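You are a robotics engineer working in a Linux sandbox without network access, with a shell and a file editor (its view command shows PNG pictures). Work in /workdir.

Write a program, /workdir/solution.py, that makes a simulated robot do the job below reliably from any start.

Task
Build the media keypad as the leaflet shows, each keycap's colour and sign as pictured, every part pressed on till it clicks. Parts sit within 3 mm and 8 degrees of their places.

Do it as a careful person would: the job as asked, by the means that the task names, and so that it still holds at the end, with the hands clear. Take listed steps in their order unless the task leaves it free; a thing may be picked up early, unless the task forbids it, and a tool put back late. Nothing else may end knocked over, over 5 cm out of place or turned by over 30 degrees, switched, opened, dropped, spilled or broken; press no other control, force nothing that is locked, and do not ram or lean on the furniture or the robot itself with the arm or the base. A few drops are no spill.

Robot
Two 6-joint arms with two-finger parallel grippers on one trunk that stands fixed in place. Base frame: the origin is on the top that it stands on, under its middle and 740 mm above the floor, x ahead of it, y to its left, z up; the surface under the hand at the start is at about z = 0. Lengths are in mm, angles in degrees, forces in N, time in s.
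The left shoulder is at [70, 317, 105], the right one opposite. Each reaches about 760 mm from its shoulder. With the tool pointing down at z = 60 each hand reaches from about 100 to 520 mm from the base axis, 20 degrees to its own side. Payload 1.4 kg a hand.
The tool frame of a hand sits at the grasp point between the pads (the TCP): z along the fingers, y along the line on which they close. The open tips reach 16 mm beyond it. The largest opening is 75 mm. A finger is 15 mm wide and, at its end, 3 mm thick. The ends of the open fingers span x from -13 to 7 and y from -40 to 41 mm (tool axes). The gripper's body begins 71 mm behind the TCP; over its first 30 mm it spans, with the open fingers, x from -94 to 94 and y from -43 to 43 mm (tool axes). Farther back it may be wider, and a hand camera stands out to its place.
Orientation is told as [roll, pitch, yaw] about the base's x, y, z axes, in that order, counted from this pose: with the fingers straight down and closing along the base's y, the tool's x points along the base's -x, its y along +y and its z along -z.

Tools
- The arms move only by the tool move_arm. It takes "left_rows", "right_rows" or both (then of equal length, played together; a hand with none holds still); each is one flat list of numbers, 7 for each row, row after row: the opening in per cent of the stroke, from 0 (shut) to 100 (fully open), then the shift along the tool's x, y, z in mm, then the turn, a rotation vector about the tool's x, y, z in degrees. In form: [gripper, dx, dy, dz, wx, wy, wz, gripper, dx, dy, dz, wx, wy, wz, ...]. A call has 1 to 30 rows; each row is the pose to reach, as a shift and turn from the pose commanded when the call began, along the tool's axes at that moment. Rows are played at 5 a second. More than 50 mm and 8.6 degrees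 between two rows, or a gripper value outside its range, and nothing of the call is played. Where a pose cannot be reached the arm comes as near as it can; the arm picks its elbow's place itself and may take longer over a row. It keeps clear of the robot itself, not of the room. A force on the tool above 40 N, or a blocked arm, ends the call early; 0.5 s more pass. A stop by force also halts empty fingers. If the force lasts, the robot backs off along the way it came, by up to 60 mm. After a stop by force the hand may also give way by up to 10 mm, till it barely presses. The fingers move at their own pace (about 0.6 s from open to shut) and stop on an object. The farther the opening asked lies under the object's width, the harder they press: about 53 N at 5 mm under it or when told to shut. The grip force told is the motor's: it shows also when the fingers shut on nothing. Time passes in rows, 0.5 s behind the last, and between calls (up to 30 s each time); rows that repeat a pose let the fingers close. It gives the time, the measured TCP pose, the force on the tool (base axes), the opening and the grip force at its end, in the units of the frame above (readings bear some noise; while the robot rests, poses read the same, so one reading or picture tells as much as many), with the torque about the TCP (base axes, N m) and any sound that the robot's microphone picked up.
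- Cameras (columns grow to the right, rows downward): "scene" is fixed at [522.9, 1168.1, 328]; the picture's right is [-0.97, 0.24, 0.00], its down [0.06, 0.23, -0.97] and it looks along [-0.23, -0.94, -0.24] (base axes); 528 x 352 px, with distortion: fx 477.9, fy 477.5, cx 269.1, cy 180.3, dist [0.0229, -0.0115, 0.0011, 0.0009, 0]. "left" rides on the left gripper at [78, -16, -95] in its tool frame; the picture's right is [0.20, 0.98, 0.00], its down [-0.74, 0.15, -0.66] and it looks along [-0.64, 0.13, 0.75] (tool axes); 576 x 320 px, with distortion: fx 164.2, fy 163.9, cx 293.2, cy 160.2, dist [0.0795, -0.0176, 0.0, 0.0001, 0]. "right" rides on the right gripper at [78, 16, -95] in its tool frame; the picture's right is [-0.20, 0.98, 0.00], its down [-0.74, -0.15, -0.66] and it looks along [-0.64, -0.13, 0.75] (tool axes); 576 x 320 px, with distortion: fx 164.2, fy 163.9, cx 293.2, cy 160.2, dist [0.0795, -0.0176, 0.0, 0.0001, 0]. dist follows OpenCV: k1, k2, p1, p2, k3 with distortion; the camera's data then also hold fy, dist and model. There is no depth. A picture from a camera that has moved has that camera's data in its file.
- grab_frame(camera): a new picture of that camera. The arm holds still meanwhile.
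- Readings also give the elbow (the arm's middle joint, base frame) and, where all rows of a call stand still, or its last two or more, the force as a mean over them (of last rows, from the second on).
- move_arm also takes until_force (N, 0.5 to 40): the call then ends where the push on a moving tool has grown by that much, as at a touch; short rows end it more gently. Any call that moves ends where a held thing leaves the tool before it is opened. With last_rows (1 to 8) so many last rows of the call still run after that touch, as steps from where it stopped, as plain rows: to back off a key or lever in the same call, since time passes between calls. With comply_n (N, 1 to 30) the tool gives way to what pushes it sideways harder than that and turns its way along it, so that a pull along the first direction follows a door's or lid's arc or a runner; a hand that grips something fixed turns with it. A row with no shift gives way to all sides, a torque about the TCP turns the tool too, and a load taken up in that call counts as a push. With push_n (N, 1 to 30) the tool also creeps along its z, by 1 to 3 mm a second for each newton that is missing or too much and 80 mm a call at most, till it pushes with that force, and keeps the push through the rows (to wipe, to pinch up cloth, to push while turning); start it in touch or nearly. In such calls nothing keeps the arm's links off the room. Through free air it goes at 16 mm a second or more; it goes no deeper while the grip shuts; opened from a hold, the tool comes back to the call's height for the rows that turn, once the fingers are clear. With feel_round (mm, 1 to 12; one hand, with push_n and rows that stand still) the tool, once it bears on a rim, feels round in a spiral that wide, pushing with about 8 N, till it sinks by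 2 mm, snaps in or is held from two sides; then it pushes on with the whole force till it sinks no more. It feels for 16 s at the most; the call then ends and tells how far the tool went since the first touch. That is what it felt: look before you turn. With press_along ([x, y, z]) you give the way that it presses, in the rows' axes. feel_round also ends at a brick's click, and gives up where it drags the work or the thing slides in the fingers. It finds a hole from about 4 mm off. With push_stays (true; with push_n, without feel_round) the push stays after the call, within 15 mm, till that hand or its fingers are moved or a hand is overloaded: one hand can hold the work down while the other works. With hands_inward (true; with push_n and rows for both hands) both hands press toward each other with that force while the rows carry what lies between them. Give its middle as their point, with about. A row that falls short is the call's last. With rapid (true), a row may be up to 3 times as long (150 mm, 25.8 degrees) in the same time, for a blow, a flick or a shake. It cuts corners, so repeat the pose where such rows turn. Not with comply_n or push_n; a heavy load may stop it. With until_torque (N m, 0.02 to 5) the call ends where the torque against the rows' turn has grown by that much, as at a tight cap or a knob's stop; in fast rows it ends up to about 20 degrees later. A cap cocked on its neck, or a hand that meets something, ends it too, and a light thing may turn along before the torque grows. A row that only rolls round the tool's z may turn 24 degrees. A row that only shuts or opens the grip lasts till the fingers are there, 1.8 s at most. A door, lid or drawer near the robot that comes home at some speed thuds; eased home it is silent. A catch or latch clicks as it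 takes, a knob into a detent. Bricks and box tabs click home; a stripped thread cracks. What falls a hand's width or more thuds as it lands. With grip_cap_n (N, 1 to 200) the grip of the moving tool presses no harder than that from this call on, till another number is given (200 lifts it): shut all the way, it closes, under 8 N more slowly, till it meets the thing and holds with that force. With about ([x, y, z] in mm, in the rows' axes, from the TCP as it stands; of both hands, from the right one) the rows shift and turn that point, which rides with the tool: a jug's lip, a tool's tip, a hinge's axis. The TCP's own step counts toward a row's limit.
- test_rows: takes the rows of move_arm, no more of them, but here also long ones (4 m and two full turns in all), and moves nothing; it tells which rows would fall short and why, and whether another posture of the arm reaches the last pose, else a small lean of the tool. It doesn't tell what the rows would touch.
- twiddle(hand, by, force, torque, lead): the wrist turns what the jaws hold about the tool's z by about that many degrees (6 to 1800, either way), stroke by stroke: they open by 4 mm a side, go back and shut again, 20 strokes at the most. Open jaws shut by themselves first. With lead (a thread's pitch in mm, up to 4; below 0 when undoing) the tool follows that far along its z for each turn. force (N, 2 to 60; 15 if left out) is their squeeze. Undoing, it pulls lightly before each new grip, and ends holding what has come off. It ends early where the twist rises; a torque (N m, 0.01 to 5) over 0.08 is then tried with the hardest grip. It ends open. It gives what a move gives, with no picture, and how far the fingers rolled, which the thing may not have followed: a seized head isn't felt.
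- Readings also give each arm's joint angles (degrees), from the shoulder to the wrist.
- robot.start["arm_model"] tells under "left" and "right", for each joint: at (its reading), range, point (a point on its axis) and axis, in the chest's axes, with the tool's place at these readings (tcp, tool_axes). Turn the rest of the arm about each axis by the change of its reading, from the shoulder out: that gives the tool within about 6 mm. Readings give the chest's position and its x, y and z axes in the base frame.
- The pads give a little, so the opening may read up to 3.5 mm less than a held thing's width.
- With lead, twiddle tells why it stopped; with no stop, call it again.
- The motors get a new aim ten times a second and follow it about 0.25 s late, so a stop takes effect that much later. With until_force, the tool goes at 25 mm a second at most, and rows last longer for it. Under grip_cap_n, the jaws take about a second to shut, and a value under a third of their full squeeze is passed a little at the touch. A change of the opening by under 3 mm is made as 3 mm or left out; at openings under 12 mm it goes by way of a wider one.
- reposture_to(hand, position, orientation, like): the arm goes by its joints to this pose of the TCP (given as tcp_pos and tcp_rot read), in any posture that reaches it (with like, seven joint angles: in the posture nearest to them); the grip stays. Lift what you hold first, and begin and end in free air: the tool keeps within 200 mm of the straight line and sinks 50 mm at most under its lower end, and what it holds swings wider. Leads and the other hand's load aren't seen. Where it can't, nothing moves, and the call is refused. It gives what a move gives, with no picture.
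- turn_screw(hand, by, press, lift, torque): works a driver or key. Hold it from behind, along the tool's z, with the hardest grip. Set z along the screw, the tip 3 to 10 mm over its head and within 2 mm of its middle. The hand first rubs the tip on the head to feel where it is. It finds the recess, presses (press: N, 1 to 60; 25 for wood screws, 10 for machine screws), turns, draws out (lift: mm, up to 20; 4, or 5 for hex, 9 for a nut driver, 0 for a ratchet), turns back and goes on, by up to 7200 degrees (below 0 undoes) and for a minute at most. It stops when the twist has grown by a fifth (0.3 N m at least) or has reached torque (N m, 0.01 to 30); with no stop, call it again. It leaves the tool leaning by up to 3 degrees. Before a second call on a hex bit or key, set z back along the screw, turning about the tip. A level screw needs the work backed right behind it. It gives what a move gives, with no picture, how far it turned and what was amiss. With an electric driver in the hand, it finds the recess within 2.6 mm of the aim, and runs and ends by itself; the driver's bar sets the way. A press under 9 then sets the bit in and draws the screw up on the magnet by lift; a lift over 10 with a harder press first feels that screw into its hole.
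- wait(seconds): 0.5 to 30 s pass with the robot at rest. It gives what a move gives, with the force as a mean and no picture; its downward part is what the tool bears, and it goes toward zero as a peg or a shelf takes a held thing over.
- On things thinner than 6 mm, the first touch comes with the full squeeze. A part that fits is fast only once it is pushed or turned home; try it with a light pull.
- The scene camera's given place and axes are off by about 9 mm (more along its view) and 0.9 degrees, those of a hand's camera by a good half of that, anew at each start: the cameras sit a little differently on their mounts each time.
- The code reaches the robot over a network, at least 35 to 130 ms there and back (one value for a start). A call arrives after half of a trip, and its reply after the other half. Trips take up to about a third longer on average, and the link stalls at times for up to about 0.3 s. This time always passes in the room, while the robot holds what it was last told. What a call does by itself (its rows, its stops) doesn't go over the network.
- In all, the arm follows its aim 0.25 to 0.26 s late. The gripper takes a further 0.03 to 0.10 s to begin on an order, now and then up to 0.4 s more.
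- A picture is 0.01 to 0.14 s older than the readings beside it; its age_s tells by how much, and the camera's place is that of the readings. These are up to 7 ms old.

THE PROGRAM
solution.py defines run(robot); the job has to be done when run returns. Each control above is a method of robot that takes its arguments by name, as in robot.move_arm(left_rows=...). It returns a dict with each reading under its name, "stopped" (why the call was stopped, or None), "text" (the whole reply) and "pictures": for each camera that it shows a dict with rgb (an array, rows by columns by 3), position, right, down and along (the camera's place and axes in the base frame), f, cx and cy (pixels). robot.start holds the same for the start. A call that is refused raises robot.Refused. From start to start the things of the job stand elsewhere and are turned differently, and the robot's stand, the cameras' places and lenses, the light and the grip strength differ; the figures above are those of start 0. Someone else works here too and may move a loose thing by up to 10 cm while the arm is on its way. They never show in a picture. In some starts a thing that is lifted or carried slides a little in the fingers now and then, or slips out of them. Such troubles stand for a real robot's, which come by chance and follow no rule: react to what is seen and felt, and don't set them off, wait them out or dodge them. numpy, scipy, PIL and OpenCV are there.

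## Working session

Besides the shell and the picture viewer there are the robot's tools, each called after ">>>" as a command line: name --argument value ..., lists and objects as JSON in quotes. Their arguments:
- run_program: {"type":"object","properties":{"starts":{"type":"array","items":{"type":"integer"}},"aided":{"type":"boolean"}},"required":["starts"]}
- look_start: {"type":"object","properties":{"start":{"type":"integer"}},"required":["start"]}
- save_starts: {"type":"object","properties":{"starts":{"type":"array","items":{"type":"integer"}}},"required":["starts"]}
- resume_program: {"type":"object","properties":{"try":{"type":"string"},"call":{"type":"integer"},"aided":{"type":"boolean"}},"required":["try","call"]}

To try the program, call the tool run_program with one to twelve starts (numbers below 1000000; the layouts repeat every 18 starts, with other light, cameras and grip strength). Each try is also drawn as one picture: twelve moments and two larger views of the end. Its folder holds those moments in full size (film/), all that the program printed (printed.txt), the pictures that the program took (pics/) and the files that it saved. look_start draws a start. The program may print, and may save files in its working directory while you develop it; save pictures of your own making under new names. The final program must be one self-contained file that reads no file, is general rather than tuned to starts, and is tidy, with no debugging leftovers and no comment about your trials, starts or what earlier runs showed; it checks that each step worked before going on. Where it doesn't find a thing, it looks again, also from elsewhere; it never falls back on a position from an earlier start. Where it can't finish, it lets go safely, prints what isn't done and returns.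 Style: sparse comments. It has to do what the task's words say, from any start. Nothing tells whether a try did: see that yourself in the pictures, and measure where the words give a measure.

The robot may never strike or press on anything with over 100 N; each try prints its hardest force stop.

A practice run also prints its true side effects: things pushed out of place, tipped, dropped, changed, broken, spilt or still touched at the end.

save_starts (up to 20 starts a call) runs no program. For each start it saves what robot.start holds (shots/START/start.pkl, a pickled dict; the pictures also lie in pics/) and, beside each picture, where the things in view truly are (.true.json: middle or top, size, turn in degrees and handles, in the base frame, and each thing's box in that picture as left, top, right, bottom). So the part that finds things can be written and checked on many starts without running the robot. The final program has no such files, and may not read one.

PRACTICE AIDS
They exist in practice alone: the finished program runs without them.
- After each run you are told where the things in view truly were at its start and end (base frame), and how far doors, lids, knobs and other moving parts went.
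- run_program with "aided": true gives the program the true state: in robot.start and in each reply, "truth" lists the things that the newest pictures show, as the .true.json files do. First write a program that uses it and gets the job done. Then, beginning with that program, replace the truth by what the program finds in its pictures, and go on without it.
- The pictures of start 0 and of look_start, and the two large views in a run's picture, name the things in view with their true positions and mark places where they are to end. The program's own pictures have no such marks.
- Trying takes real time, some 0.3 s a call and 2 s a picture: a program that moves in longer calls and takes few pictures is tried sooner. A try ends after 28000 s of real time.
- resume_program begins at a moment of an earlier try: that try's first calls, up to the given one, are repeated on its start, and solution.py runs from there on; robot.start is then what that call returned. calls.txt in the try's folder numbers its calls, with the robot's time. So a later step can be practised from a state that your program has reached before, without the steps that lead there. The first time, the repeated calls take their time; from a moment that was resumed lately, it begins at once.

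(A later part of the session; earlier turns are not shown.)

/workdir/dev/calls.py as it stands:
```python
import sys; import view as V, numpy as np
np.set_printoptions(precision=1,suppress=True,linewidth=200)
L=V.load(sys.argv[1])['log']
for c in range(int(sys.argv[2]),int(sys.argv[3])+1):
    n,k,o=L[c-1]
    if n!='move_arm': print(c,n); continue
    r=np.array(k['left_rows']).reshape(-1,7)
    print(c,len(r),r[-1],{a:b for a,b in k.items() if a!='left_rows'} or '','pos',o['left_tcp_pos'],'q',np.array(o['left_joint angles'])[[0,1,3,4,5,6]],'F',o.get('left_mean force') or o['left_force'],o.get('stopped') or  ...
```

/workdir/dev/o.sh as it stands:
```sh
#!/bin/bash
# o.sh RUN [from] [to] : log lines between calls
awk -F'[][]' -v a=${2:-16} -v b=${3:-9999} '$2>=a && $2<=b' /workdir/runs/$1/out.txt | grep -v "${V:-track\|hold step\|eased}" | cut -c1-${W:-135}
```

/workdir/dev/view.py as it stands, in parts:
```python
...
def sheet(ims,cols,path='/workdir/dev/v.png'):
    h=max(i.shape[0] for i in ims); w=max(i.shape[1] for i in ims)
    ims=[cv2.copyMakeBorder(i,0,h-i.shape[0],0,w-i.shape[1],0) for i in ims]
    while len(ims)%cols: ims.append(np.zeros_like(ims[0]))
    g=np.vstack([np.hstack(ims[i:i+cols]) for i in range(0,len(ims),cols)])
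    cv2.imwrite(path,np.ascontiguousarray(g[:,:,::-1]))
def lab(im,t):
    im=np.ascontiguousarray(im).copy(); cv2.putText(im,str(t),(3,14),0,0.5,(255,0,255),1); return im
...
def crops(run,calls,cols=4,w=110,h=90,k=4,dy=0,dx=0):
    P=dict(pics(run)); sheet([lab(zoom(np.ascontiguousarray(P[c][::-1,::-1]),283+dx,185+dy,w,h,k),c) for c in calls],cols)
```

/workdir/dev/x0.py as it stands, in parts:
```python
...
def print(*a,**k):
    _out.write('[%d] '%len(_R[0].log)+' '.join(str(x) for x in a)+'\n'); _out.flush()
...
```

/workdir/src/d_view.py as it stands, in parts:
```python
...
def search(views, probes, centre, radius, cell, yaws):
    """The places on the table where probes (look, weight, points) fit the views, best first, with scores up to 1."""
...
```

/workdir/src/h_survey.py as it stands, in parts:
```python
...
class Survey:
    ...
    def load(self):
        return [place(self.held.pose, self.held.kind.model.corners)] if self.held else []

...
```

```bash
cd /workdir && ls runs/030_start158; python dev/calls.py 030_start158 358 385
```

```text
calls.txt
film
film.png
log.pkl
out.txt
pics
printed.txt
solution.py
358 3 [ 0.  -0.4  0.3 -9.1  0.   0.   0. ]  pos [321.9, 396.5, 44.5] q [-27.5   3.8 118.9  61.4  91.5 114.3] F [-1.49, 0.45, 1.27]  
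359 3 [38.5  0.   0.   0.   0.   0.   0. ]  pos [320.2, 394.1, 41.7] q [-27.3   4.5 118.9  61.9  91.5 114.5] F [-0.94, 0.12, 0.27]  
360 6 [ 38.5  -1.5   0.9 -24.7   1.    0.4  -0.1]  pos [318.3, 393.4, 58.8] q [-27.2   3.  116.3  66.1  91.6 114.6] F [0.1, -0.11, -1.04]  
361 3 [0. 0. 0. 0. 0. 0. 0.]  pos [319.4, 393.7, 60.8] q [-27.2   3.1 115.8  66.4  91.6 114.6] F [-0.39, 0.07, -0.57]  
362 1 [ 0.  -0.1 -6.5  9.1 -1.2 -1.4  0.1]  pos [321.5, 397.1, 55.2] q [-27.5   5.  115.1  66.2  91.9 114.3] F [-0.6, -1.0, 0.6]  
363 1 [ 0.  -0.4 -0.7 -3.6  0.4  0.5 -0.2]  pos [323.7, 397.7, 58.0] q [-27.4   5.  114.5  66.5  91.9 114.3] F [-1.7, -1.8, -0.3]  
364 1 [ 0.  -2.7  2.1  6.6 -1.4 -0.6 -0.1]  pos [322.4, 398.9, 55.3] q [-27.7   5.6 114.5  66.5  91.9 114.2] F [-0.9, -0.4, -0.4]  
365 5 [ 0.   1.3  0.5  8.6 -1.5 -0.7  0. ]  pos [322.7, 399.5, 52.4] q [-27.8   6.2 114.4  66.3  91.9 114.3] F [-0.91, -0.19, 5.07]  
366 7 [0. 0. 0. 0. 0. 0. 0.] {'push_n': 20, 'press_along': [0.08162308483683654, -0.08438450966212781, 0.9930845515618504]} pos [334.2, 408.8, 32.8] q [-27.9   8.1 116.8  59.3  92.6 114.6] F [-0.17, 1.97, 10.13]  
367 7 [0. 0. 0. 0. 0. 0. 0.] {'push_n': 30, 'press_along': [0.07084496339008613, -0.03599245041760463, 0.9968377674803429]} pos [332.0, 407.9, 27.6] q [-28.2   7.8 118.4  57.6  92.2 114.4] F [-2.71, 3.04, 23.79]  
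368 3 [  0.   -1.5   1.2 -26.9   0.    0.    0. ]  pos [333.2, 408.4, 32.7] q [-28.2   7.3 117.8  58.4  92.2 114.4] F [-1.87, 1.36, 8.92]  
369 3 [  0.   -0.5   0.3 -10.3   0.    0.    0. ]  pos [333.3, 408.3, 33.4] q [-28.2   7.8 117.1  59.2  92.2 114.5] F [-0.52, 1.05, 1.47]  
370 3 [  0.   -2.1   1.5 -39.6   1.    0.4  -0. ]  pos [321.7, 400.5, 60.5] q [-27.9   7.3 111.4  70.1  92.2 114.6] F [-1.2, -1.0, -1.7]  
371 1 [74.7 -1.   1.  -9.   0.   0.  -0. ]  pos [321.3, 400.2, 71.0] q [-27.9   6.4 109.8  72.4  92.2 114.6] F [-1.0, 0.1, -0.2]  
372 24 [ 74.7  -7.5  17.1   9.3  -1.4  -8.2 154.4]  pos [303.7, 389.6, 68.4] q [-13.   12.  105.9  67.5  95.  -25. ] F [0.5, 0.8, 0.0]  
373 5 [ 74.7 -14.2  11.   -0.7  -0.9  -0.2  26. ]  pos [318.6, 397.2, 67.6] q [-10.5  12.4 105.6  66.9  95.3 -48.8] F [-1.7, -0.5, -0.4]  
374 2 [74.7  0.7 -3.5 15.3  0.7  0.6 -0.9]  pos [320.6, 397.6, 57.4] q [-10.5  13.5 106.6  64.9  95.4 -48.6] F [0.3, 0.2, 0.3]  
375 grab_frame
376 1 [100.    0.    2.7 -18.6  -1.2  -1.   -0.1]  pos [319.0, 397.5, 64.8] q [-10.5  13.1 105.5  66.7  95.4 -48.6] F [0.2, 0.2, -1.5]  
377 11 [100.   -6.7  19.3 -24.6  -1.7 -16.7 -57.2]  pos [340.2, 405.4, 91.0] q [-20.3   6.1 105.   58.3  90.   -2.3] F [0.1, 0.2, 0.0]  
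378 grab_frame
379 9 [100.   19.4  23.   10.6  -0.6   1.4 -50.8]  pos [318.9, 423.9, 80.9] q [-32.1   2.6 111.7  56.2  87.9  37.3] F [0.1, -0.4, -0.3]  
380 grab_frame
381 9 [100.    8.3 -23.5   1.6  -0.7   0.2  51.5]  pos [334.2, 406.9, 80.9] q [-21.    6.2 107.3  56.8  90.   -2.2] F [-1.8, 0.8, -1.1]  
382 grab_frame
383 9 [100.   10.7  21.3  -2.8   0.7  -0.6 -51.1]  pos [321.6, 424.5, 81.9] q [-31.8   2.8 111.3  55.9  88.1  37.1] F [2.5, 0.6, 0.2]  
384 grab_frame
385 9 [100.    9.9 -21.    1.9  -0.7   0.6  51. ]  pos [334.7, 407.8, 82.7] q [-21.2   6.2 106.9  57.1  89.8  -2. ] F [-0.2, 0.3, -0.3]  
```

```bash
cd /workdir && W=170 dev/o.sh 030_start158 325 400; python dev/calls.py 030_start158 343 358 | cut -c1-200
```

```text
[327]      settled tip [1.2 0.8 5.7] F1
[328]      sink tip [-0.3 -0.3 -0.1] F3
[329]      sink tip [-0.4 -0.3 -0.2] F4
[329]   feel -0.7 F4
[330]    !! None snap F [0.9 -1.5 14.5] w 0.0
[330]      push 20 tip [-0.5 1.3 -2.7] F14
[333]   press True snap
[334] == blue keycap t 524 cpu 85
[339]   examine [169.8 222.2 8.6] y-129 t0 m0.80 fl(4.0, False) lean0 moved 1.1 blue k[172 225 9] y-132 t0;
[340]   grasp c0.6 p0 sk0 o27 cov22 drop 0.8 r134
[343]   feel -1.7 F4
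[353]      settled part [1.6 2.3 11.1] t1 F0
[354]      sink part [0.9 0.4 2.1] t3 F7
[355]      push 20 part [1.1 0.5 1.6] t3 F17
[356]      push 30 part [0.6 -1.4 -2.8] t3 F26
[358]   offer 2.3 
[364]      settled tip [0.6 1.1 4.6] F-0
[365]      sink tip [0.5 1.7 1.8] F5
[365]   feel 0.7 F5
[369]   press True 
[369] blue keycap: no click was heard; trying again
[375]   examine None key sw[318 398 19] y-126 t0; key sw[333 386 19] y54 t0; blue k[318 397 30] y-39 t0;
[378]   examine [318.6 399.3 22.1] y-37 t0 m0.09 fl(16.8, False) lean0 moved 6.2 key sw[318 398 19] y-126 t0; key sw[333 386 19] y54 t0; blue k[318 397 30] y-39 t0;
[380]   examine [316.9 400.1 22.5] y-39 t2 m0.20 fl(16.8, False) lean0 moved 2.0 key sw[318 398 19] y-126 t0; key sw[333 386 19] y54 t0; blue k[318 397 30] y-39 t0;
[380] blue keycap: no way to grasp it; trying again
[382]   examine None key sw[318 398 19] y-126 t0; key sw[333 386 19] y54 t0; blue k[318 397 30] y-39 t0;
[384]   examine [316.6 399.9 22.6] y-38 t2 m0.34 fl(16.8, False) lean0 moved 0.3 key sw[318 398 19] y-126 t0; key sw[333 386 19] y54 t0; blue k[318 397 30] y-39 t0;
[384] blue keycap: no way to grasp it; trying again
[386]   examine None key sw[318 398 19] y-126 t0; key sw[333 386 19] y54 t0; blue k[318 397 30] y-39 t0;
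[388]   examine [317.0 400.1 22.4] y-39 t2 m0.09 fl(16.8, False) lean0 moved 0.4 key sw[318 398 19] y-126 t0; key sw[333 386 19] y54 t0; blue k[318 397 30] y-39 t0;
[388] blue keycap: no way to grasp it; trying again
[390]   examine None key sw[318 398 19] y-126 t0; key sw[333 386 19] y54 t0; blue k[318 397 30] y-39 t0;
[392]   examine [317.0 399.7 22.5] y-39 t2 m0.14 fl(16.8, False) lean0 moved 0.4 key sw[318 398 19] y-126 t0; key sw[333 386 19] y54 t0; blue k[318 397 30] y-39 t0;
[392] blue keycap: no way to grasp it; trying again
[394]   examine None key sw[318 398 19] y-126 t0; key sw[333 386 19] y54 t0; blue k[318 397 30] y-39 t0;
[396]   examine [316.9 399.9 22.6] y-38 t2 m0.13 fl(16.8, False) lean0 moved 0.2 key sw[318 398 19] y-126 t0; key sw[333 386 19] y54 t0; blue k[318 397 30] y-39 t0;
[396] blue keycap: no way to grasp it; trying again
[398]   examine [318.6 399.2 22.2] y-38 t1 m0.09 fl(16.8, False) lean0 moved 1.9 key sw[318 398 19] y-126 t0; key sw[333 386 19] y54 t0; blue k[318 397 30] y-39 t0;
[400]   examine [316.9 399.8 22.5] y-38 t2 m0.10 fl(16.8, False) lean0 moved 1.8 key sw[318 398 19] y-126 t0; key sw[333 386 19] y54 t0; blue k[318 397 30] y-39 t0;
[400] blue keycap: no way to grasp it; trying again
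343 6 [36.1  0.2 -0.1 15.2  0.  -0.   0. ]  pos [172.0, 221.5, 21.3] q [ 18.1 -24.1 147.4  56.9  90.2  66.2] F [-0.42, -0.21, 4.24]  
344 3 [ 36.1  -1.9  -4.4 -10.4   1.4  -0.6   0. ]  pos [171.7, 222.0, 24.0] q [ 17.9 -24.6 147.   57.8  90.1  66.1] F [-0.02, -0.68, -1.32]  
345 1 [36.1  4.   3.2  3.7 -1.5 -0.9  1.5]  pos [170.9, 221.8, 23.0] q [ 19.8 -24.6 147.   57.7  91.6  66.5] F [0.5, 1.2, 0.9]  
346 3 [0. 0. 0. 0. 0. 0. 0.]  pos [170.9, 221.9, 23.1] q [ 19.7 -24.6 147.   57.7  91.5  66.4] F [-0.4, 0.37, -0.28]  
347 grab_frame
348 4 [  0.   -2.4  -1.5 -51.    1.   -0.5  -0. ]  pos [171.0, 220.6, 70.3] q [ 20.2 -27.6 137.5  70.   91.5  66.8] F [-0.2, 0.3, -1.8]  
349 16 [   0.  -234.3   17.    11.9   -3.8   -0.4  -95.1]  pos [317.5, 399.3, 69.8] q [-28.1  -0.7 117.5  64.6  92.4 113. ] F [-1.3, -0.7, -0.9]  
350 grab_frame
351 3 [ 0.   5.2  6.2 18.3 -1.1  0.2  0.1]  pos [320.8, 397.3, 56.9] q [-27.7   0.5 119.5  61.5  91.8 113.9] F [-0.4, 0.0, 0.5]  
352 grab_frame
353 1 [ 0.   0.5 -4.2  1.6  0.2 -0.2 -0.3]  pos [323.0, 399.1, 53.5] q [-27.8   1.3 119.5  60.7  91.7 114. ] F [-0.1, -0.7, 0.5]  
354 8 [ 0.  -0.4  5.3 16.  -3.5 -1.5  0.6]  pos [322.2, 397.1, 44.4] q [-27.5   3.8 118.9  61.3  91.7 114.2] F [-2.34, 0.27, 6.59]  
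355 7 [0. 0. 0. 0. 0. 0. 0.] {'push_n': 20, 'press_along': [0.05674201255914305, -0.0394326350984107, 0.997609849239639]} pos [322.4, 397.1, 43.9] q [-27.6   3.7 119.1  60.9  91.7 114.2] F [-2.8, 1.23
356 7 [0. 0. 0. 0. 0. 0. 0.] {'push_n': 30, 'press_along': [0.05497475535059604, -0.037705109695003985, 0.997775576458469]} pos [320.7, 396.4, 39.4] q [-27.6   3.8 120.2  59.9  91.6 114.2] F [-4.61, 1
357 3 [  0.   -1.7   1.7 -28.3   0.    0.    0. ]  pos [322.4, 396.9, 44.0] q [-27.6   3.4 119.5  60.6  91.5 114.3] F [-2.6, 0.86, 8.22]  
358 3 [ 0.  -0.4  0.3 -9.1  0.   0.   0. ]  pos [321.9, 396.5, 44.5] q [-27.5   3.8 118.9  61.4  91.5 114.3] F [-1.49, 0.45, 1.27]  
```

```bash
cd /workdir && W=190 dev/o.sh 030_start157 505 680 | head -90; grep -i "keypad case\|blue" runs/030_start157/printed.txt | head
```

```text
[506]   press True snap
[507] == blue keycap t 841 cpu 138
[511]   examine [134.9 189.4 8.7] y-134 t0 m0.89 fl(4.0, False) lean0 moved 0.8 blue k[137 195 9] y-136 t0;
[519]   examine [135.2 191.1 8.8] y-134 t1 m0.77 fl(4.0, False) lean0 moved 1.7 blue k[137 195 9] y-136 t0;
[520]   grasp c9.2 p-21 sk1 o27 cov16 drop 0.5 r135
[525]   feel -0.7 F4
[529]   put down at [232 54] tilt hand 21 part 1
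[532]   feel 1.7 F4
[538]   examine [232.5 51.6 5.0] y-53 t0 m0.90 fl(0, False) lean0 moved 2.8 blue k[234 58 5] y-56 t0;
[538]   grasp c0.5 p0 sk0 o27 cov22 drop 1.1 r304
[542]   feel 1.8 F8
[551]      settled part [2.7 1.3 12.1] t0 F1
[552]      sink part [-1.1 -0.3 1.0] t3 F4
[553]      push 20 part [-0.9 -0.1 0.0] t3 F16
[554]      push 30 part [-3.0 -0.9 -2.7] t4 F26
[558]   offer 0.3 
[562]      settled tip [1.7 -0.3 5.8] F0
[563]      sink tip [-0.9 -1.5 -2.3] F1
[563]   feel None F1
[563]   press False 
[563] blue keycap: no click was heard; trying again
[568]   examine [216.7 342.2 7.8] y-16 t111 m0.46 fl(0, False) lean0 moved 48.1 key sw[279 329 19] y66 t0; key sw[261 336 19] y-114 t0;
[573]   examine [215.9 343.0 8.4] y163 t106 m0.48 fl(0, False) lean0 moved 1.3 blue k[218 345 8] y161 t114;
[574]   grasp c9.9 p-34 sk0 o27 cov44 drop 6.6 r163
[577]   feel -1.9 F4
[582]   put down at [322 446] tilt hand 7 part 81
[585]   feel -1.6 F6
[591]   examine None blue k[314 463 5] y-151 t180;
[594]   examine None blue k[314 463 5] y-151 t180;
[596]   examine None blue k[314 463 5] y-151 t180;
[600] found holder [494 464 -134]
[600] blue keycap: it is not where it was; trying again
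[626]   examine None blue k[314 463 5] y-151 t180;
[629]   examine None blue k[314 463 5] y-151 t180;
[631]   examine None blue k[314 463 5] y-151 t180;
[635] found holder [494 464 -134]
[635] blue keycap: it is not where it was; trying again
[661]   examine None blue k[314 463 5] y-151 t180;
[664]   examine None blue k[314 463 5] y-151 t180;
[666]   examine None blue k[314 463 5] y-151 t180;
[670] found holder [494 464 -133]
[670] blue keycap: it is not where it was; trying again
```

```bash
cd /workdir && python dev/calls.py 030_start157 540 567 | cut -c1-230; cat > dev/t67.py <<'E'
import sys; import view as V, numpy as np
run=sys.argv[1]; L=V.load(run)['log']
for c in map(int,sys.argv[3:]):
    n,k,o=L[c-1]
    print(c,n,o.get('left_tcp_pos'),[(t['name'],t['centre'],t['yaw'],t['tilt']) for t in o.get('truth',[]) if any(w in t['name'] for w in sys.argv[2].split(','))])
E
cd dev; python t67.py 030_start157 blue,case 545 548 550 567 568;  python t67.py 030_start158 blue,case 347 350 352 375
```

```text
540 1 [36.  -1.8 -3.5 14.7  1.2  0.3 -1.7]  pos [238.0, 53.0, 30.6] q [ 54.6  20.  102.8  57.3  89.7  -3.5] F [0.7, -0.8, 1.0]  
541 1 [36.   1.6 -2.8 -1.9  0.5 -0.1 -0.1]  pos [236.4, 52.6, 30.7] q [ 54.6  19.9 102.9  57.4  89.4  -3. ] F [0.0, 0.5, 0.2]  
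542 7 [36.  -0.3  0.3 21.1  0.   0.2 -0. ]  pos [234.7, 52.2, 18.2] q [ 54.8  20.8 104.7  54.7  89.2  -2.6] F [0.35, -1.17, 7.6]  
543 3 [ 36.   -4.8  -0.2 -18.4  -0.1  -1.5   0. ]  pos [234.5, 51.9, 20.3] q [ 54.8  20.7 104.3  55.3  89.2  -2.7] F [-0.74, 1.07, -0.49]  
544 3 [0. 0. 0. 0. 0. 0. 0.]  pos [233.9, 51.2, 20.5] q [ 54.9  20.7 104.3  55.2  88.9  -2.6] F [0.34, -0.22, -0.1]  
545 grab_frame
546 4 [  0.    1.1  -1.2 -49.6   0.    0.2  -0. ]  pos [233.4, 52.5, 68.8] q [54.8 17.7 97.  65.8 88.9 -2.7] F [-0.7, 1.5, -1.5]  
547 12 [  0.  221.2 181.1  -1.5  -2.4  -0.6 -26.5]  pos [267.7, 334.3, 69.5] q [ -2.5  -5.6 122.5  61.7  90.3 -33.4] F [1.1, -0.5, 0.5]  
548 grab_frame
549 3 [ 0.  -0.5 -1.7 17.6  1.6  0.6 -0.4]  pos [268.5, 333.8, 55.6] q [ -2.8  -3.8 124.2  59.1  89.7 -33.4] F [0.2, -0.1, 0.1]  
550 grab_frame
551 1 [ 0.  -3.8  4.5  0.5 -0.6 -0.5  0.2]  pos [271.7, 334.9, 54.1] q [ -3.2  -3.5 124.2  58.2  89.4 -33.8] F [-1.7, 0.4, 0.9]  
552 8 [ 0.   4.6 -3.1 14.3  2.4  4.  -0.1]  pos [268.3, 334.6, 42.4] q [ -3.2   0.2 124.   58.4  89.5 -33.7] F [-0.93, -0.31, 4.41]  
553 7 [0. 0. 0. 0. 0. 0. 0.] {'push_n': 20, 'press_along': [-0.031762031091901496, 0.028760851509245747, 0.9990815716453687]} pos [268.5, 335.0, 41.5] q [ -3.2   0.3 124.1  58.1  89.6 -33.6] F [1.01, -0.94, 15.82]  
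554 7 [0. 0. 0. 0. 0. 0. 0.] {'push_n': 30, 'press_along': [-0.031166982498292427, 0.02783146302975576, 0.9991266330488716]} pos [266.4, 335.0, 38.7] q [ -3.1   0.6 124.6  57.9  89.8 -33.3] F [1.46, -2.26, 26.23]  
555 3 [  0.    1.   -0.6 -16.7   0.    0.    0. ]  pos [268.4, 335.0, 41.4] q [ -3.1   0.3 124.2  58.   89.9 -33.3] F [0.11, -1.12, 16.39]  
556 3 [  0.    0.2  -0.1 -10.7   0.    0.    0. ]  pos [268.3, 335.0, 41.9] q [ -3.1   0.2 124.1  58.2  89.9 -33.3] F [-0.63, -0.34, 7.21]  
557 3 [ 0.   0.1 -0.1 -4.7  0.   0.   0. ]  pos [268.0, 334.8, 42.2] q [ -3.    0.2 124.   58.4  89.9 -33.3] F [-1.23, -0.07, 3.28]  
558 3 [ 0.   0.1 -0.  -2.1  0.   0.   0. ]  pos [267.8, 335.0, 42.3] q [ -3.1   0.2 124.   58.4  89.9 -33.3] F [-1.39, -0.35, 1.66]  
559 3 [39.6  0.   0.   0.   0.   0.   0. ]  pos [266.7, 335.0, 40.9] q [ -3.    0.8 123.9  58.6  89.9 -33.3] F [-0.92, -0.06, 0.27]  
560 6 [ 39.6  -0.5   0.3 -24.5  -0.7  -1.1  -0. ]  pos [267.4, 335.0, 60.9] q [ -3.1  -0.6 120.6  63.3  89.8 -33.4] F [-0.19, 0.16, -1.19]  
561 3 [0. 0. 0. 0. 0. 0. 0.]  pos [267.6, 335.1, 61.7] q [ -3.1  -0.9 120.6  63.3  89.8 -33.4] F [0.33, -0.29, -0.61]  
562 1 [ 0.   6.9 -0.8 11.2  2.4  3.  -0.4]  pos [263.8, 337.2, 55.8] q [ -3.9   0.9 120.6  63.8  89.6 -33.9] F [-1.1, -0.3, 0.0]  
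563 5 [ 0.   0.6 -0.5  8.2  1.   2.  -0.1]  pos [261.4, 337.0, 47.6] q [ -3.9   3.5 120.7  63.7  89.6 -33.9] F [-0.09, -0.23, 0.53]  
564 2 [  0.    0.9  -0.8 -25.8  -0.7  -1.1   0. ]  pos [262.1, 337.1, 66.7] q [ -3.9   2.6 117.1  68.5  89.6 -33.9] F [0.8, -0.4, -0.1]  
565 test_rows
566 3 [74.7  3.7 -0.8  4.2 -3.9 -6.3 -3.7]  pos [261.2, 338.7, 67.1] q [ -4.8  -4.9 122.6  62.6  89.6 -31.4] F [2.4, 0.3, 0.5]  
567 2 [74.7 -0.9 -3.1 16.   0.6  1.   0.8]  pos [260.6, 337.3, 54.9] q [ -4.4  -3.8 124.5  60.   89.6 -31.3] F [0.9, 0.7, 1.2]  
545 grab_frame None [('keypad case', [292.0, 302.0, 14.0], -24.0, 0), ('blue keycap', [227.0, 62.0, 6.0], -41.0, 9)]
548 grab_frame None [('keypad case', [292.0, 302.0, 14.0], -24.0, 0), ('blue keycap', [258.0, 337.0, 58.0], -16.0, 9)]
550 grab_frame None [('keypad case', [292.0, 302.0, 14.0], -24.0, 0), ('blue keycap', [259.0, 336.0, 45.0], -15.0, 9)]
567 move_arm [260.6, 337.3, 54.9] [('keypad case', [292.0, 302.0, 14.0], -24.0, 0), ('blue keycap', [218.0, 345.0, 8.0], 161.0, 114)]
568 grab_frame None [('keypad case', [292.0, 302.0, 14.0], -24.0, 0), ('blue keycap', [218.0, 345.0, 8.0], 161.0, 114)]
347 grab_frame None [('keypad case', [341.0, 358.0, 14.0], -37.0, 0), ('blue keycap', [173.0, 224.0, 9.0], -132.0, 0)]
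350 grab_frame None [('keypad case', [341.0, 358.0, 14.0], -37.0, 0), ('blue keycap', [317.0, 399.0, 57.0], -38.0, 1)]
352 grab_frame None [('keypad case', [341.0, 358.0, 14.0], -37.0, 0), ('blue keycap', [320.0, 399.0, 44.0], -37.0, 0)]
375 grab_frame None [('keypad case', [340.0, 357.0, 14.0], -36.0, 0), ('blue keycap', [318.0, 397.0, 30.0], -39.0, 0)]
```

```bash
cd /workdir/dev && python calls.py 030_start157 532 540 | cut -c1-200; V=xxx W=200 ./o.sh 030_start157 536 551; python -c "
import view as V
V.crops('030_start157',[538,545,548,550],4,100,100,4,-10)"
```

```text
532 6 [ 0.  -4.7  0.5 13.1 -0.   0.   0. ]  pos [232.9, 56.4, 19.4] q [ 35.8  19.4 113.6  54.2  69.2  65.6] F [0.76, 0.25, 4.39]  
533 3 [ 0.   1.6 -0.1 -3.9  0.   0.   0. ]  pos [232.3, 56.4, 19.7] q [ 35.8  19.4 113.6  54.4  69.2  65.6] F [0.47, -0.15, 2.83]  
534 3 [36.1  0.   0.   0.   0.   0.   0. ]  pos [232.3, 57.3, 19.3] q [ 35.8  19.4 113.7  54.4  69.3  65.6] F [0.81, 0.27, 3.36]  
535 4 [ 74.7  20.9  -5.5 -55.6   1.2  -0.6   0.5]  pos [234.4, 56.6, 65.9] q [ 35.7  15.4 107.3  64.5  69.5  65.4] F [0.1, 0.1, -0.8]  
536 16 [ 74.7   0.2  -3.    5.1 -18.7 -15.   89.5]  pos [233.8, 54.6, 67.6] q [55.3 17.  98.1 64.9 90.1 -3.9] F [0.2, 1.0, -0.1]  
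537 2 [74.7  3.6  4.5 26.4 -0.   0.5 -0.7]  pos [236.4, 55.9, 45.2] q [ 55.   18.  101.9  59.8  90.4  -4. ] F [0.2, -0.2, 1.2]  
538 grab_frame
539 3 [36.  0.  0.  0.  0.  0.  0.]  pos [236.5, 55.9, 43.9] q [ 55.   18.  102.2  59.4  90.4  -4. ] F [0.12, -0.32, 0.82]  
540 1 [36.  -1.8 -3.5 14.7  1.2  0.3 -1.7]  pos [238.0, 53.0, 30.6] q [ 54.6  20.  102.8  57.3  89.7  -3.5] F [0.7, -0.8, 1.0]  
[538]   examine [232.5 51.6 5.0] y-53 t0 m0.90 fl(0, False) lean0 moved 2.8 blue k[234 58 5] y-56 t0;
[538]   grasp c0.5 p0 sk0 o27 cov22 drop 1.1 r304
[542]   feel 1.8 F8
[545]    hold step [6.5 -0.1 0.0] [0.5 -0.1 -3.8] at [10.2 -0.4 18.5] w 18.0 sure True
[548]    track case [1.3 1.1 0.0 -0.0] mis 24
[548]    hold step [0.5 -0.3 -0.1] [0.6 -0.2 -3.3] at [10.7 -0.6 18.4] w 18.0 sure True
[550]    track case [0.0 0.3 0.0 -0.2] mis 26
[550]    hold step [0.3 0.1 -0.0] [0.8 -0.4 -3.7] at [10.5 -0.2 18.4] w 18.0 sure True
[551]      settled part [2.7 1.3 12.1] t0 F1
```

View /workdir/dev/v.png

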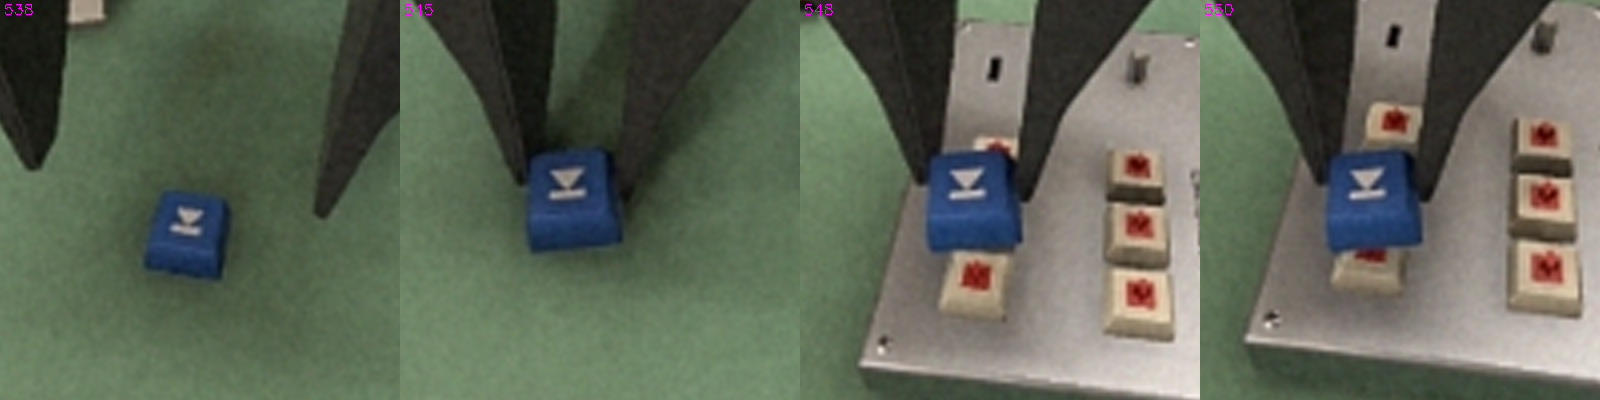

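```bash
cd /workdir && cat > dev/t68.py <<'E'
import re,glob,sys,numpy as np
rows=[]
for d in sorted(glob.glob('/workdir/runs/0[23][09]_*')):
    if int(d.split('/')[-1][:3])<29: continue
    site=None; first=False
    for l in open(d+'/out.txt'):
        m=re.search(r'== (\w+)',l)
        if m: site=m.group(1)
        if ' grasp c' in l: first=True; g=l.split('grasp')[1].strip()
        m=re.search(r'hold step \[(.*?)\] \[(.*?)\] at \[(.*?)\] w (\S+) sure (\w+)',l)
        if m:
            a,b,c=[np.array(m.group(i).split(),float) for i in (1,2,3)]
            k='switch' if site=='switch' else site if site in('display','knob') else 'cap'
            rows.append((k,first,m.group(5)=='True',a,b,c,d[-12:],l.split()[0],g,m.group(4))); first=False
for k in ('switch','cap','display','knob'):
  for f in (True,False):
    R=[r for r in rows if r[0]==k and r[1]==f and r[2]]
    A=np.array([np.r_[r[3],r[4]] for r in R]); print(k,f,len(R),'mean',A.mean(0).round(1),'sd',A.std(0).round(1))
    for r in R:
        if abs(r[3][0])>(3.2 if f else 1.8) or np.abs(r[4]).max()>(2.4 if k=='cap' else 6): print('    ',r[6],r[7],r[3],r[4],r[5],r[8],r[9])
E
python dev/t68.py; grep -h -A1 "offer" runs/029*/out.txt runs/030*/out.txt | grep offer | awk '{print $4}' | sort | uniq -c
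```

```text
switch True 97 mean [-0.3  0.1 -0.1  0.   0.1  0.1] sd [1.6 0.4 1.  0.2 1.1 0.6]
     029_start148 [340] [ 3.7 -0.6 -3.2] [-0.1  0.2 -0.3] [10.9 -0.9 11.6] c10.1 p45 sk0 o25 cov15 drop 3.3 r626 14.3
     030_start147 [224] [ 3.5 -0.2 -3. ] [-0.2  0.1 -0.5] [10.4 -0.2 11.7] c9.7 p40 sk0 o25 cov15 drop 3.9 r589 14.5
     030_start149 [266] [-7.4  0.1  6.2] [-0.9 -0.2 -1.8] [ 7.8  0.  21.6] c9.7 p40 sk0 o25 cov15 drop 3.4 r555 14.7
     030_start155 [193] [ 3.7 -0.2 -3.1] [-0.1  0.1 -0.2] [ 9.5 -0.2 12.1] c10.0 p40 sk0 o25 cov14 drop 3.7 r563 14.4
     030_start157 [103] [-1.6 -0.3  0.5] [-0.  -8.8  0. ] [-1.2 -0.8 16.3] c19.0 p21 sk0 o25 cov22 drop 3.3 r456 14.4
switch False 131 mean [ 0.1  0.1 -0.   0.   0.1  0.1] sd [0.2 0.3 0.  0.1 0.1 0.4]
cap True 59 mean [-0.4  0.1  0.1  0.   0.2 -0.1] sd [1.3 0.3 0.2 0.1 0.3 0.6]
     030_start157 [545] [ 6.5 -0.1  0. ] [ 0.5 -0.1 -3.8] [10.2 -0.4 18.5] c0.5 p0 sk0 o27 cov22 drop 1.1 r304 18.0
cap False 100 mean [ 0.1  0.   0.   0.1  0.4 -0.1] sd [0.4 0.2 0.1 0.1 0.2 0.6]
     030_start157 [548] [ 0.5 -0.3 -0.1] [ 0.6 -0.2 -3.3] [10.7 -0.6 18.4] c0.5 p0 sk0 o27 cov22 drop 1.1 r304 18.0
     030_start157 [550] [ 0.3  0.1 -0. ] [ 0.8 -0.4 -3.7] [10.5 -0.2 18.4] c0.5 p0 sk0 o27 cov22 drop 1.1 r304 18.0
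display True 24 mean [-0.2  0.1  0.2  0.5 -1.2  0.3] sd [1.5 0.2 0.9 0.6 3.3 0.7]
     029_start145 [555] [ 1.9  0.1 -1.6] [0.6 9.8 1.1] [ 0.9  0.  18.1] c11.4 p45 sk0 o43 cov85 drop 4.9 r353 33.0
     030_start147 [577] [-6.5  0.1  3.7] [0.2 0.9 0.7] [ 3.5 -0.1 22.2] c8.0 p28 sk0 o29 cov66 drop 0.6 r521 18.6
display False 18 mean [-0.2  0.   0.2 -0.1  0.1  0.2] sd [0.2 0.1 0.1 0.2 0.4 0.2]
knob True 7 mean [-0.1  0.1 -0.   0.  -0.2 -0.1] sd [1.  0.4 0.  0.1 0.1 0.2]
knob False 14 mean [-0.4 -0.1  0.  -0.   0.  -0.1] sd [0.3 0.2 0.  0.1 0.2 0.2]
     76 
     63 snap
```

```bash
cd /workdir && for d in runs/029* runs/030*; do awk -v d=${d:5} '/==/{s=$3} s!="switch" && /sink part|wiggled|push [23]0 part|offer/{printf "%s", (s!=p? "\n" d " " s ": ":""); p=s; gsub(/^\[[0-9]+\] +/,""); sub(/ t[0-9]+/,""); sub(/ part/,""); printf "%s | ", $0}' $d/out.txt; done | grep -v "^[^|]*|[^|]*|[^|]*snap | $" | cut -c1-330
```

```text
029_start145 blue: sink [0.6 1.1 1.3] F4 | push 20 [-0.3 1.3 -0.5] F15 | push 30 [0.7 0.6 -7.2] F25 | offer 0.0 snap | 
029_start145 white: sink [-0.1 1.5 1.2] F2 | sink [-0.5 1.1 0.5] F6 | push 20 [0.3 0.2 -2.7] F15 | offer 0.0 snap | 
029_start145 display: sink [0.2 -7.8 6.1] F5 | sink [0.4 -0.2 5.2] F3 | wiggled [0.7 -0.2 3.4] F9 | push 20 [0.6 -0.2 -1.4] F16 | offer 0.0 snap | 
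029_start146 yellow: sink [0.3 -0.5 -0.5] F2 | sink [0.4 -0.1 -1.6] F7 | push 20 [0.5 0.5 -3.4] F16 | offer 0.0 snap | 
029_start146 display: sink [0.6 -8.6 6.1] F3 | sink [0.6 -8.7 6.1] F3 | sink [0.6 -8.9 5.9] F5 | sink [0.3 0.5 5.8] F3 | sink [0.4 0.4 5.6] F4 | wiggled [1.2 0.1 4.7] F7 | push 20 [2.2 1.1 -1.2] F14 | offer 0.0 snap | 
029_start146 knob: sink [0.5 -0.0 0.9] F4 | push 20 [1.0 0.1 -0.7] F15 | push 30 [-0.5 -1.3 -3.4] F26 | offer 0.0 snap | 
029_start148 purple: sink [0.1 0.8 1.9] F3 | sink [0.4 0.6 1.6] F4 | push 20 [1.5 0.3 0.9] F14 | push 30 [1.2 0.2 0.2] F24 | offer 0.0 snap | 
029_start148 red: sink [-0.6 -1.3 0.5] F3 | sink [-0.5 -1.2 0.3] F5 | push 20 [0.4 -1.5 -1.5] F15 | offer 0.0 snap | 
029_start148 white: sink [-0.6 -0.2 0.2] F2 | sink [-0.6 -0.2 0.0] F4 | push 20 [0.2 -0.6 -2.1] F14 | offer 0.0 snap | 
029_start148 display: sink [-0.9 -8.6 7.2] F2 | sink [-1.2 -8.6 6.9] F6 | sink [-0.2 -0.1 6.1] F1 | sink [-0.4 -0.1 4.5] F6 | wiggled [-0.3 -0.2 3.7] F9 | push 20 [-0.1 -0.4 -1.0] F15 | offer 0.0 snap | 
029_start148 knob: sink [0.7 0.9 -1.1] F2 | sink [0.8 0.6 -1.4] F6 | push 20 [0.9 1.0 -3.3] F14 | offer 0.0 snap | 
030_start147 green: sink [0.1 -0.2 1.0] F2 | sink [0.2 -0.1 -0.3] F6 | push 20 [-0.6 -0.2 -2.5] F15 | offer 0.0 snap | 
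030_start147 yellow: sink [-0.1 -0.2 0.8] F3 | sink [-0.3 -0.3 0.6] F4 | push 20 [-1.4 -0.7 -2.6] F13 | offer 0.0 snap | 
030_start147 white: sink [-0.3 -0.3 1.0] F2 | sink [-0.3 -0.2 0.9] F3 | sink [-0.3 -0.2 0.1] F5 | push 20 [-0.6 -0.2 -2.3] F14 | offer 0.0 snap | 
030_start147 display: sink [-0.3 -9.4 5.9] F5 | sink [0.2 -0.4 4.8] F4 | wiggled [0.4 -0.2 3.0] F8 | push 20 [0.7 0.2 -0.1] F16 | push 30 [2.2 0.8 -3.9] F26 | offer 0.0 snap | 
030_start147 knob: sink [0.6 0.4 2.6] F4 | push 20 [-0.1 0.1 0.6] F14 | push 30 [1.8 1.0 -3.8] F25 | offer 0.0 snap | 
030_start149 green: sink [0.1 -0.5 -0.0] F3 | sink [0.0 -0.6 -0.2] F4 | push 20 [-1.4 -1.4 -3.4] F14 | offer 0.0 snap | 
030_start149 display: sink [0.0 -8.7 6.9] F3 | sink [0.8 -0.4 5.2] F6 | wiggled [1.1 -0.3 4.3] F8 | push 20 [1.1 -0.2 -0.3] F16 | offer 0.0 snap | 
030_start149 knob: sink [0.3 -1.2 11.3] F13 | wiggled [2.1 1.4 2.5] F6 | push 20 [2.0 1.2 -0.3] F15 | offer 0.0 snap | 
030_start150 blue: sink [-0.7 0.1 1.0] F3 | sink [-0.7 -0.1 0.8] F5 | push 20 [1.1 -0.2 -1.9] F15 | offer 0.0 snap | 
030_start150 purple: sink [-0.5 -0.2 0.8] F3 | sink [-0.6 0.1 0.7] F4 | push 20 [0.4 -0.2 -1.8] F15 | offer 0.0 snap | 
030_start155 green: sink [-0.7 -0.1 -0.5] F1 | sink [-0.7 -0.2 -1.6] F4 | push 20 [1.0 0.7 -4.8] F13 | offer 0.0 snap | 
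030_start155 yellow: sink [0.7 -1.5 2.4] F3 | sink [0.6 -1.3 2.2] F3 | push 20 [0.2 0.9 -3.6] F13 | offer 0.0 snap | 
030_start155 red: sink [0.1 -0.5 0.6] F2 | sink [0.1 -0.5 -0.2] F3 | push 20 [1.2 0.1 -3.9] F12 | offer 0.0 snap | 
030_start155 white: sink [-1.6 -0.0 -1.1] F3 | sink [-1.7 0.1 -1.4] F4 | push 20 [-0.3 0.4 -4.6] F12 | offer 0.0 snap | 
030_start155 display: sink [-0.2 -10.1 6.1] F3 | sink [0.2 -0.5 5.7] F2 | sink [0.2 -0.5 4.5] F4 | wiggled [-0.7 -0.1 3.0] F8 | push 20 [-0.7 -0.2 -2.6] F14 | offer 0.0 snap | 
030_start155 knob: sink [0.3 0.0 -1.0] F2 | sink [0.2 0.3 -1.8] F5 | push 20 [0.2 1.3 -5.0] F14 | offer 0.0 snap | 
030_start157 blue: sink [-1.1 -0.3 1.0] F4 | push 20 [-0.9 -0.1 0.0] F16 | push 30 [-3.0 -0.9 -2.7] F26 | offer 0.3  | 
030_start158 blue: sink [0.9 0.4 2.1] F7 | push 20 [1.1 0.5 1.6] F17 | push 30 [0.6 -1.4 -2.8] F26 | offer 2.3  | 
030_start160 display: sink [-0.1 -9.4 5.6] F4 | sink [-0.2 0.0 5.7] F5 | wiggled [-0.5 -0.9 5.9] F9 | offer 6.6  | sink [0.4 -0.3 5.9] F6 | wiggled [-0.1 -1.5 5.9] F7 | offer 6.5  | sink [0.5 -0.5 6.0] F5 | wiggled [0.3 -1.0 5.7] F8 | offer 6.3  | sink [-0.0 1.2 5.9] F6 | wiggled [-0.2 -0.4 5.7] F8 | offer 6.4  | sink [-1.2 0.2 
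030_start160 knob: sink [-0.3 -0.4 -0.1] F3 | sink [-0.1 -0.5 -0.3] F4 | push 20 [0.6 -1.4 -2.3] F15 | offer 0.0 snap | 
```

```bash
cd /workdir && V="track\|eased\|feel" W=190 dev/o.sh 030_start150 545 760
```

```text
[552]   examine [325.2 477.0 10.7] y-145 t88 m0.68 fl(0, False) lean0 moved 6.6 displa[328 478 10] y-148 t90;
[552]   grasp c10.8 p40 sk0 o43 cov105 drop 6.1 r319
[566]    hold step [1.2 -0.1 -0.7] [0.6 -0.4 0.1] at [3.0 -0.6 15.6] w 33.0 sure True
[567]   put down at [339 460] tilt hand 7 part 44
[577]   examine [329.0 457.3 9.0] y89 t87 m0.61 fl(0, False) lean0 moved 8.1 displa[330 464 10] y89 t90;
[580]   examine [328.5 456.4 8.9] y89 t88 m0.66 fl(0, False) lean0 moved 1.0 displa[330 464 10] y89 t90;
[580]   grasp c9.7 p45 sk0 o43 cov105 drop 4.1 r303
[592]    hold step [0.2 0.0 -0.0] [0.8 -3.6 0.0] at [1.6 -0.6 16.7] w 33.0 sure True
[593]   put down at [287 527] tilt hand 7 part 42
[603]   examine [281.2 516.5 10.3] y166 t88 m0.58 fl(0, False) lean0 moved 10.4 displa[284 520 10] y165 t90;
[606]   examine [281.3 516.7 10.4] y166 t88 m0.53 fl(0, False) lean0 moved 0.2 displa[284 520 10] y165 t90;
[606]   grasp c9.7 p45 sk0 o43 cov105 drop 5.7 r302
[614]    hold step [-0.3 0.1 0.9] [1.6 -5.3 -0.1] at [1.0 -0.5 18.0] w 33.0 sure True
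[615]   put down at [316 555] tilt hand 0 part 49
[625]   examine [306.2 549.1 9.4] y135 t87 m0.63 fl(0, False) lean0 moved 9.6 displa[308 554 10] y135 t90;
[628]   examine [306.4 548.8 9.7] y135 t88 m0.54 fl(0, False) lean0 moved 0.5 displa[308 554 10] y135 t90;
[628]   grasp c9.7 p45 sk0 o43 cov105 drop 5.0 r341
[640]    hold step [-0.1 0.3 0.6] [1.2 -4.9 0.7] at [0.8 -0.4 18.7] w 32.7 sure True
[641]   put down at [330 569] tilt hand 7 part 56
[650]   examine [323.8 565.1 10.9] y105 t87 m0.66 fl(0, False) lean0 moved 6.0 displa[323 572 10] y104 t90;
[650]   grasp c9.7 p45 sk0 o43 cov105 drop 6.1 r366
[658]    hold step [0.9 -0.0 -0.4] [1.0 -4.7 -0.3] at [2.5 -0.4 16.8] w 33.0 sure True
[659]   put down at [330 570] tilt hand 7 part 56
[668]   examine [325.7 567.8 9.7] y138 t87 m0.64 fl(0, False) lean0 moved 3.0 displa[327 573 10] y138 t90;
[668]   grasp c10.0 p45 sk0 o43 cov105 drop 5.0 r368
[681]    hold step [0.8 0.1 -0.4] [1.2 -5.3 1.0] at [2.3 -0.4 15.7] w 33.0 sure True
[682]   put down at [305 507] tilt hand 14 part 34
[692]   examine [306.4 494.6 11.5] y-170 t89 m0.41 fl(0, False) lean0 moved 10.6 displa[308 497 10] y-172 t90;
[695]   examine [306.2 494.9 11.0] y-170 t89 m0.49 fl(0, False) lean0 moved 0.7 displa[308 497 10] y-172 t90;
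[695]   grasp c9.8 p45 sk0 o43 cov110 drop 6.3 r310
[703]    hold step [0.6 -0.2 -0.2] [0.9 -4.5 0.1] at [1.0 -0.7 17.4] w 33.0 sure True
[704]   put down at [307 471] tilt hand 14 part 34
[714]   examine [295.9 473.5 10.0] y63 t87 m0.68 fl(0, False) lean0 moved 9.4 displa[295 480 10] y63 t90;
[717]   examine [295.4 474.3 9.9] y63 t87 m0.67 fl(0, False) lean0 moved 1.0 displa[295 480 10] y63 t90;
[717]   grasp c9.6 p45 sk0 o43 cov105 drop 5.1 r289
[725]    hold step [-0.7 0.2 0.8] [1.2 -1.8 1.2] at [1.3 -0.5 17.6] w 33.0 sure True
[726]   put down at [289 494] tilt hand 7 part 38
[737]   examine [294.2 485.3 10.9] y-139 t88 m0.68 fl(0, False) lean0 moved 8.2 displa[297 487 10] y-141 t90;
[737]   grasp c11.1 p40 sk0 o43 cov105 drop 6.2 r298
[745]    hold step [-0.7 0.2 0.5] [0.2 4.3 -0.5] at [1.4 -0.0 17.5] w 33.0 sure True
[746]   put down at [301 542] tilt hand 0 part 44
[756]   examine [297.3 534.3 10.4] y165 t88 m0.46 fl(0, False) lean0 moved 6.3 displa[300 538 10] y164 t90;
[756]   grasp c9.8 p45 sk0 o43 cov107 drop 5.7 r326
```

```bash
cd /workdir && cat runs/030_start151/out.txt | cut -c1-200; cd dev; python -c "
import view as V
L=V.load('030_start151')['log']
P=[(i+1,list(o['pictures'])[0],o['pictures'][list(o['pictures'])[0]]['rgb']) for i,(n,k,o) in enumerate(L) if n=='grab_frame']
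print([(c,n) for c,n,_ in P])
import cv2
V.sheet([V.lab(cv2.resize(im[::-1,::-1] if n=='left' else im,(384,213)),c) for c,n,im in P][:20],4)"
```

```text
[2] found case [322 318 169]
[2] agreed 1 of 1 ['[5 5]']
[4] agreed 2 of 2 ['[7 7]']
[6] agreed 3 of 3 ['[5 5]']
[8] agreed 4 of 4 ['[5 5]']
[46] Stopped: the holder is not to be seen.
[47] Not fitted: switch 1, switch 2, switch 3, switch 4, switch 5, switch 6, blue keycap, green keycap, purple keycap, yellow keycap, red keycap, white keycap, display, knob
[(2, 'left'), (4, 'left'), (6, 'left'), (8, 'left'), (12, 'left'), (13, 'scene'), (16, 'left'), (18, 'left'), (20, 'left'), (22, 'left'), (24, 'left'), (26, 'left'), (28, 'left'), (30, 'left'), (32, 'left'), (34, 'left'), (36, 'left'), (38, 'left'), (40, 'left'), (42, 'left'), (44, 'left'), (46, 'left')]
```

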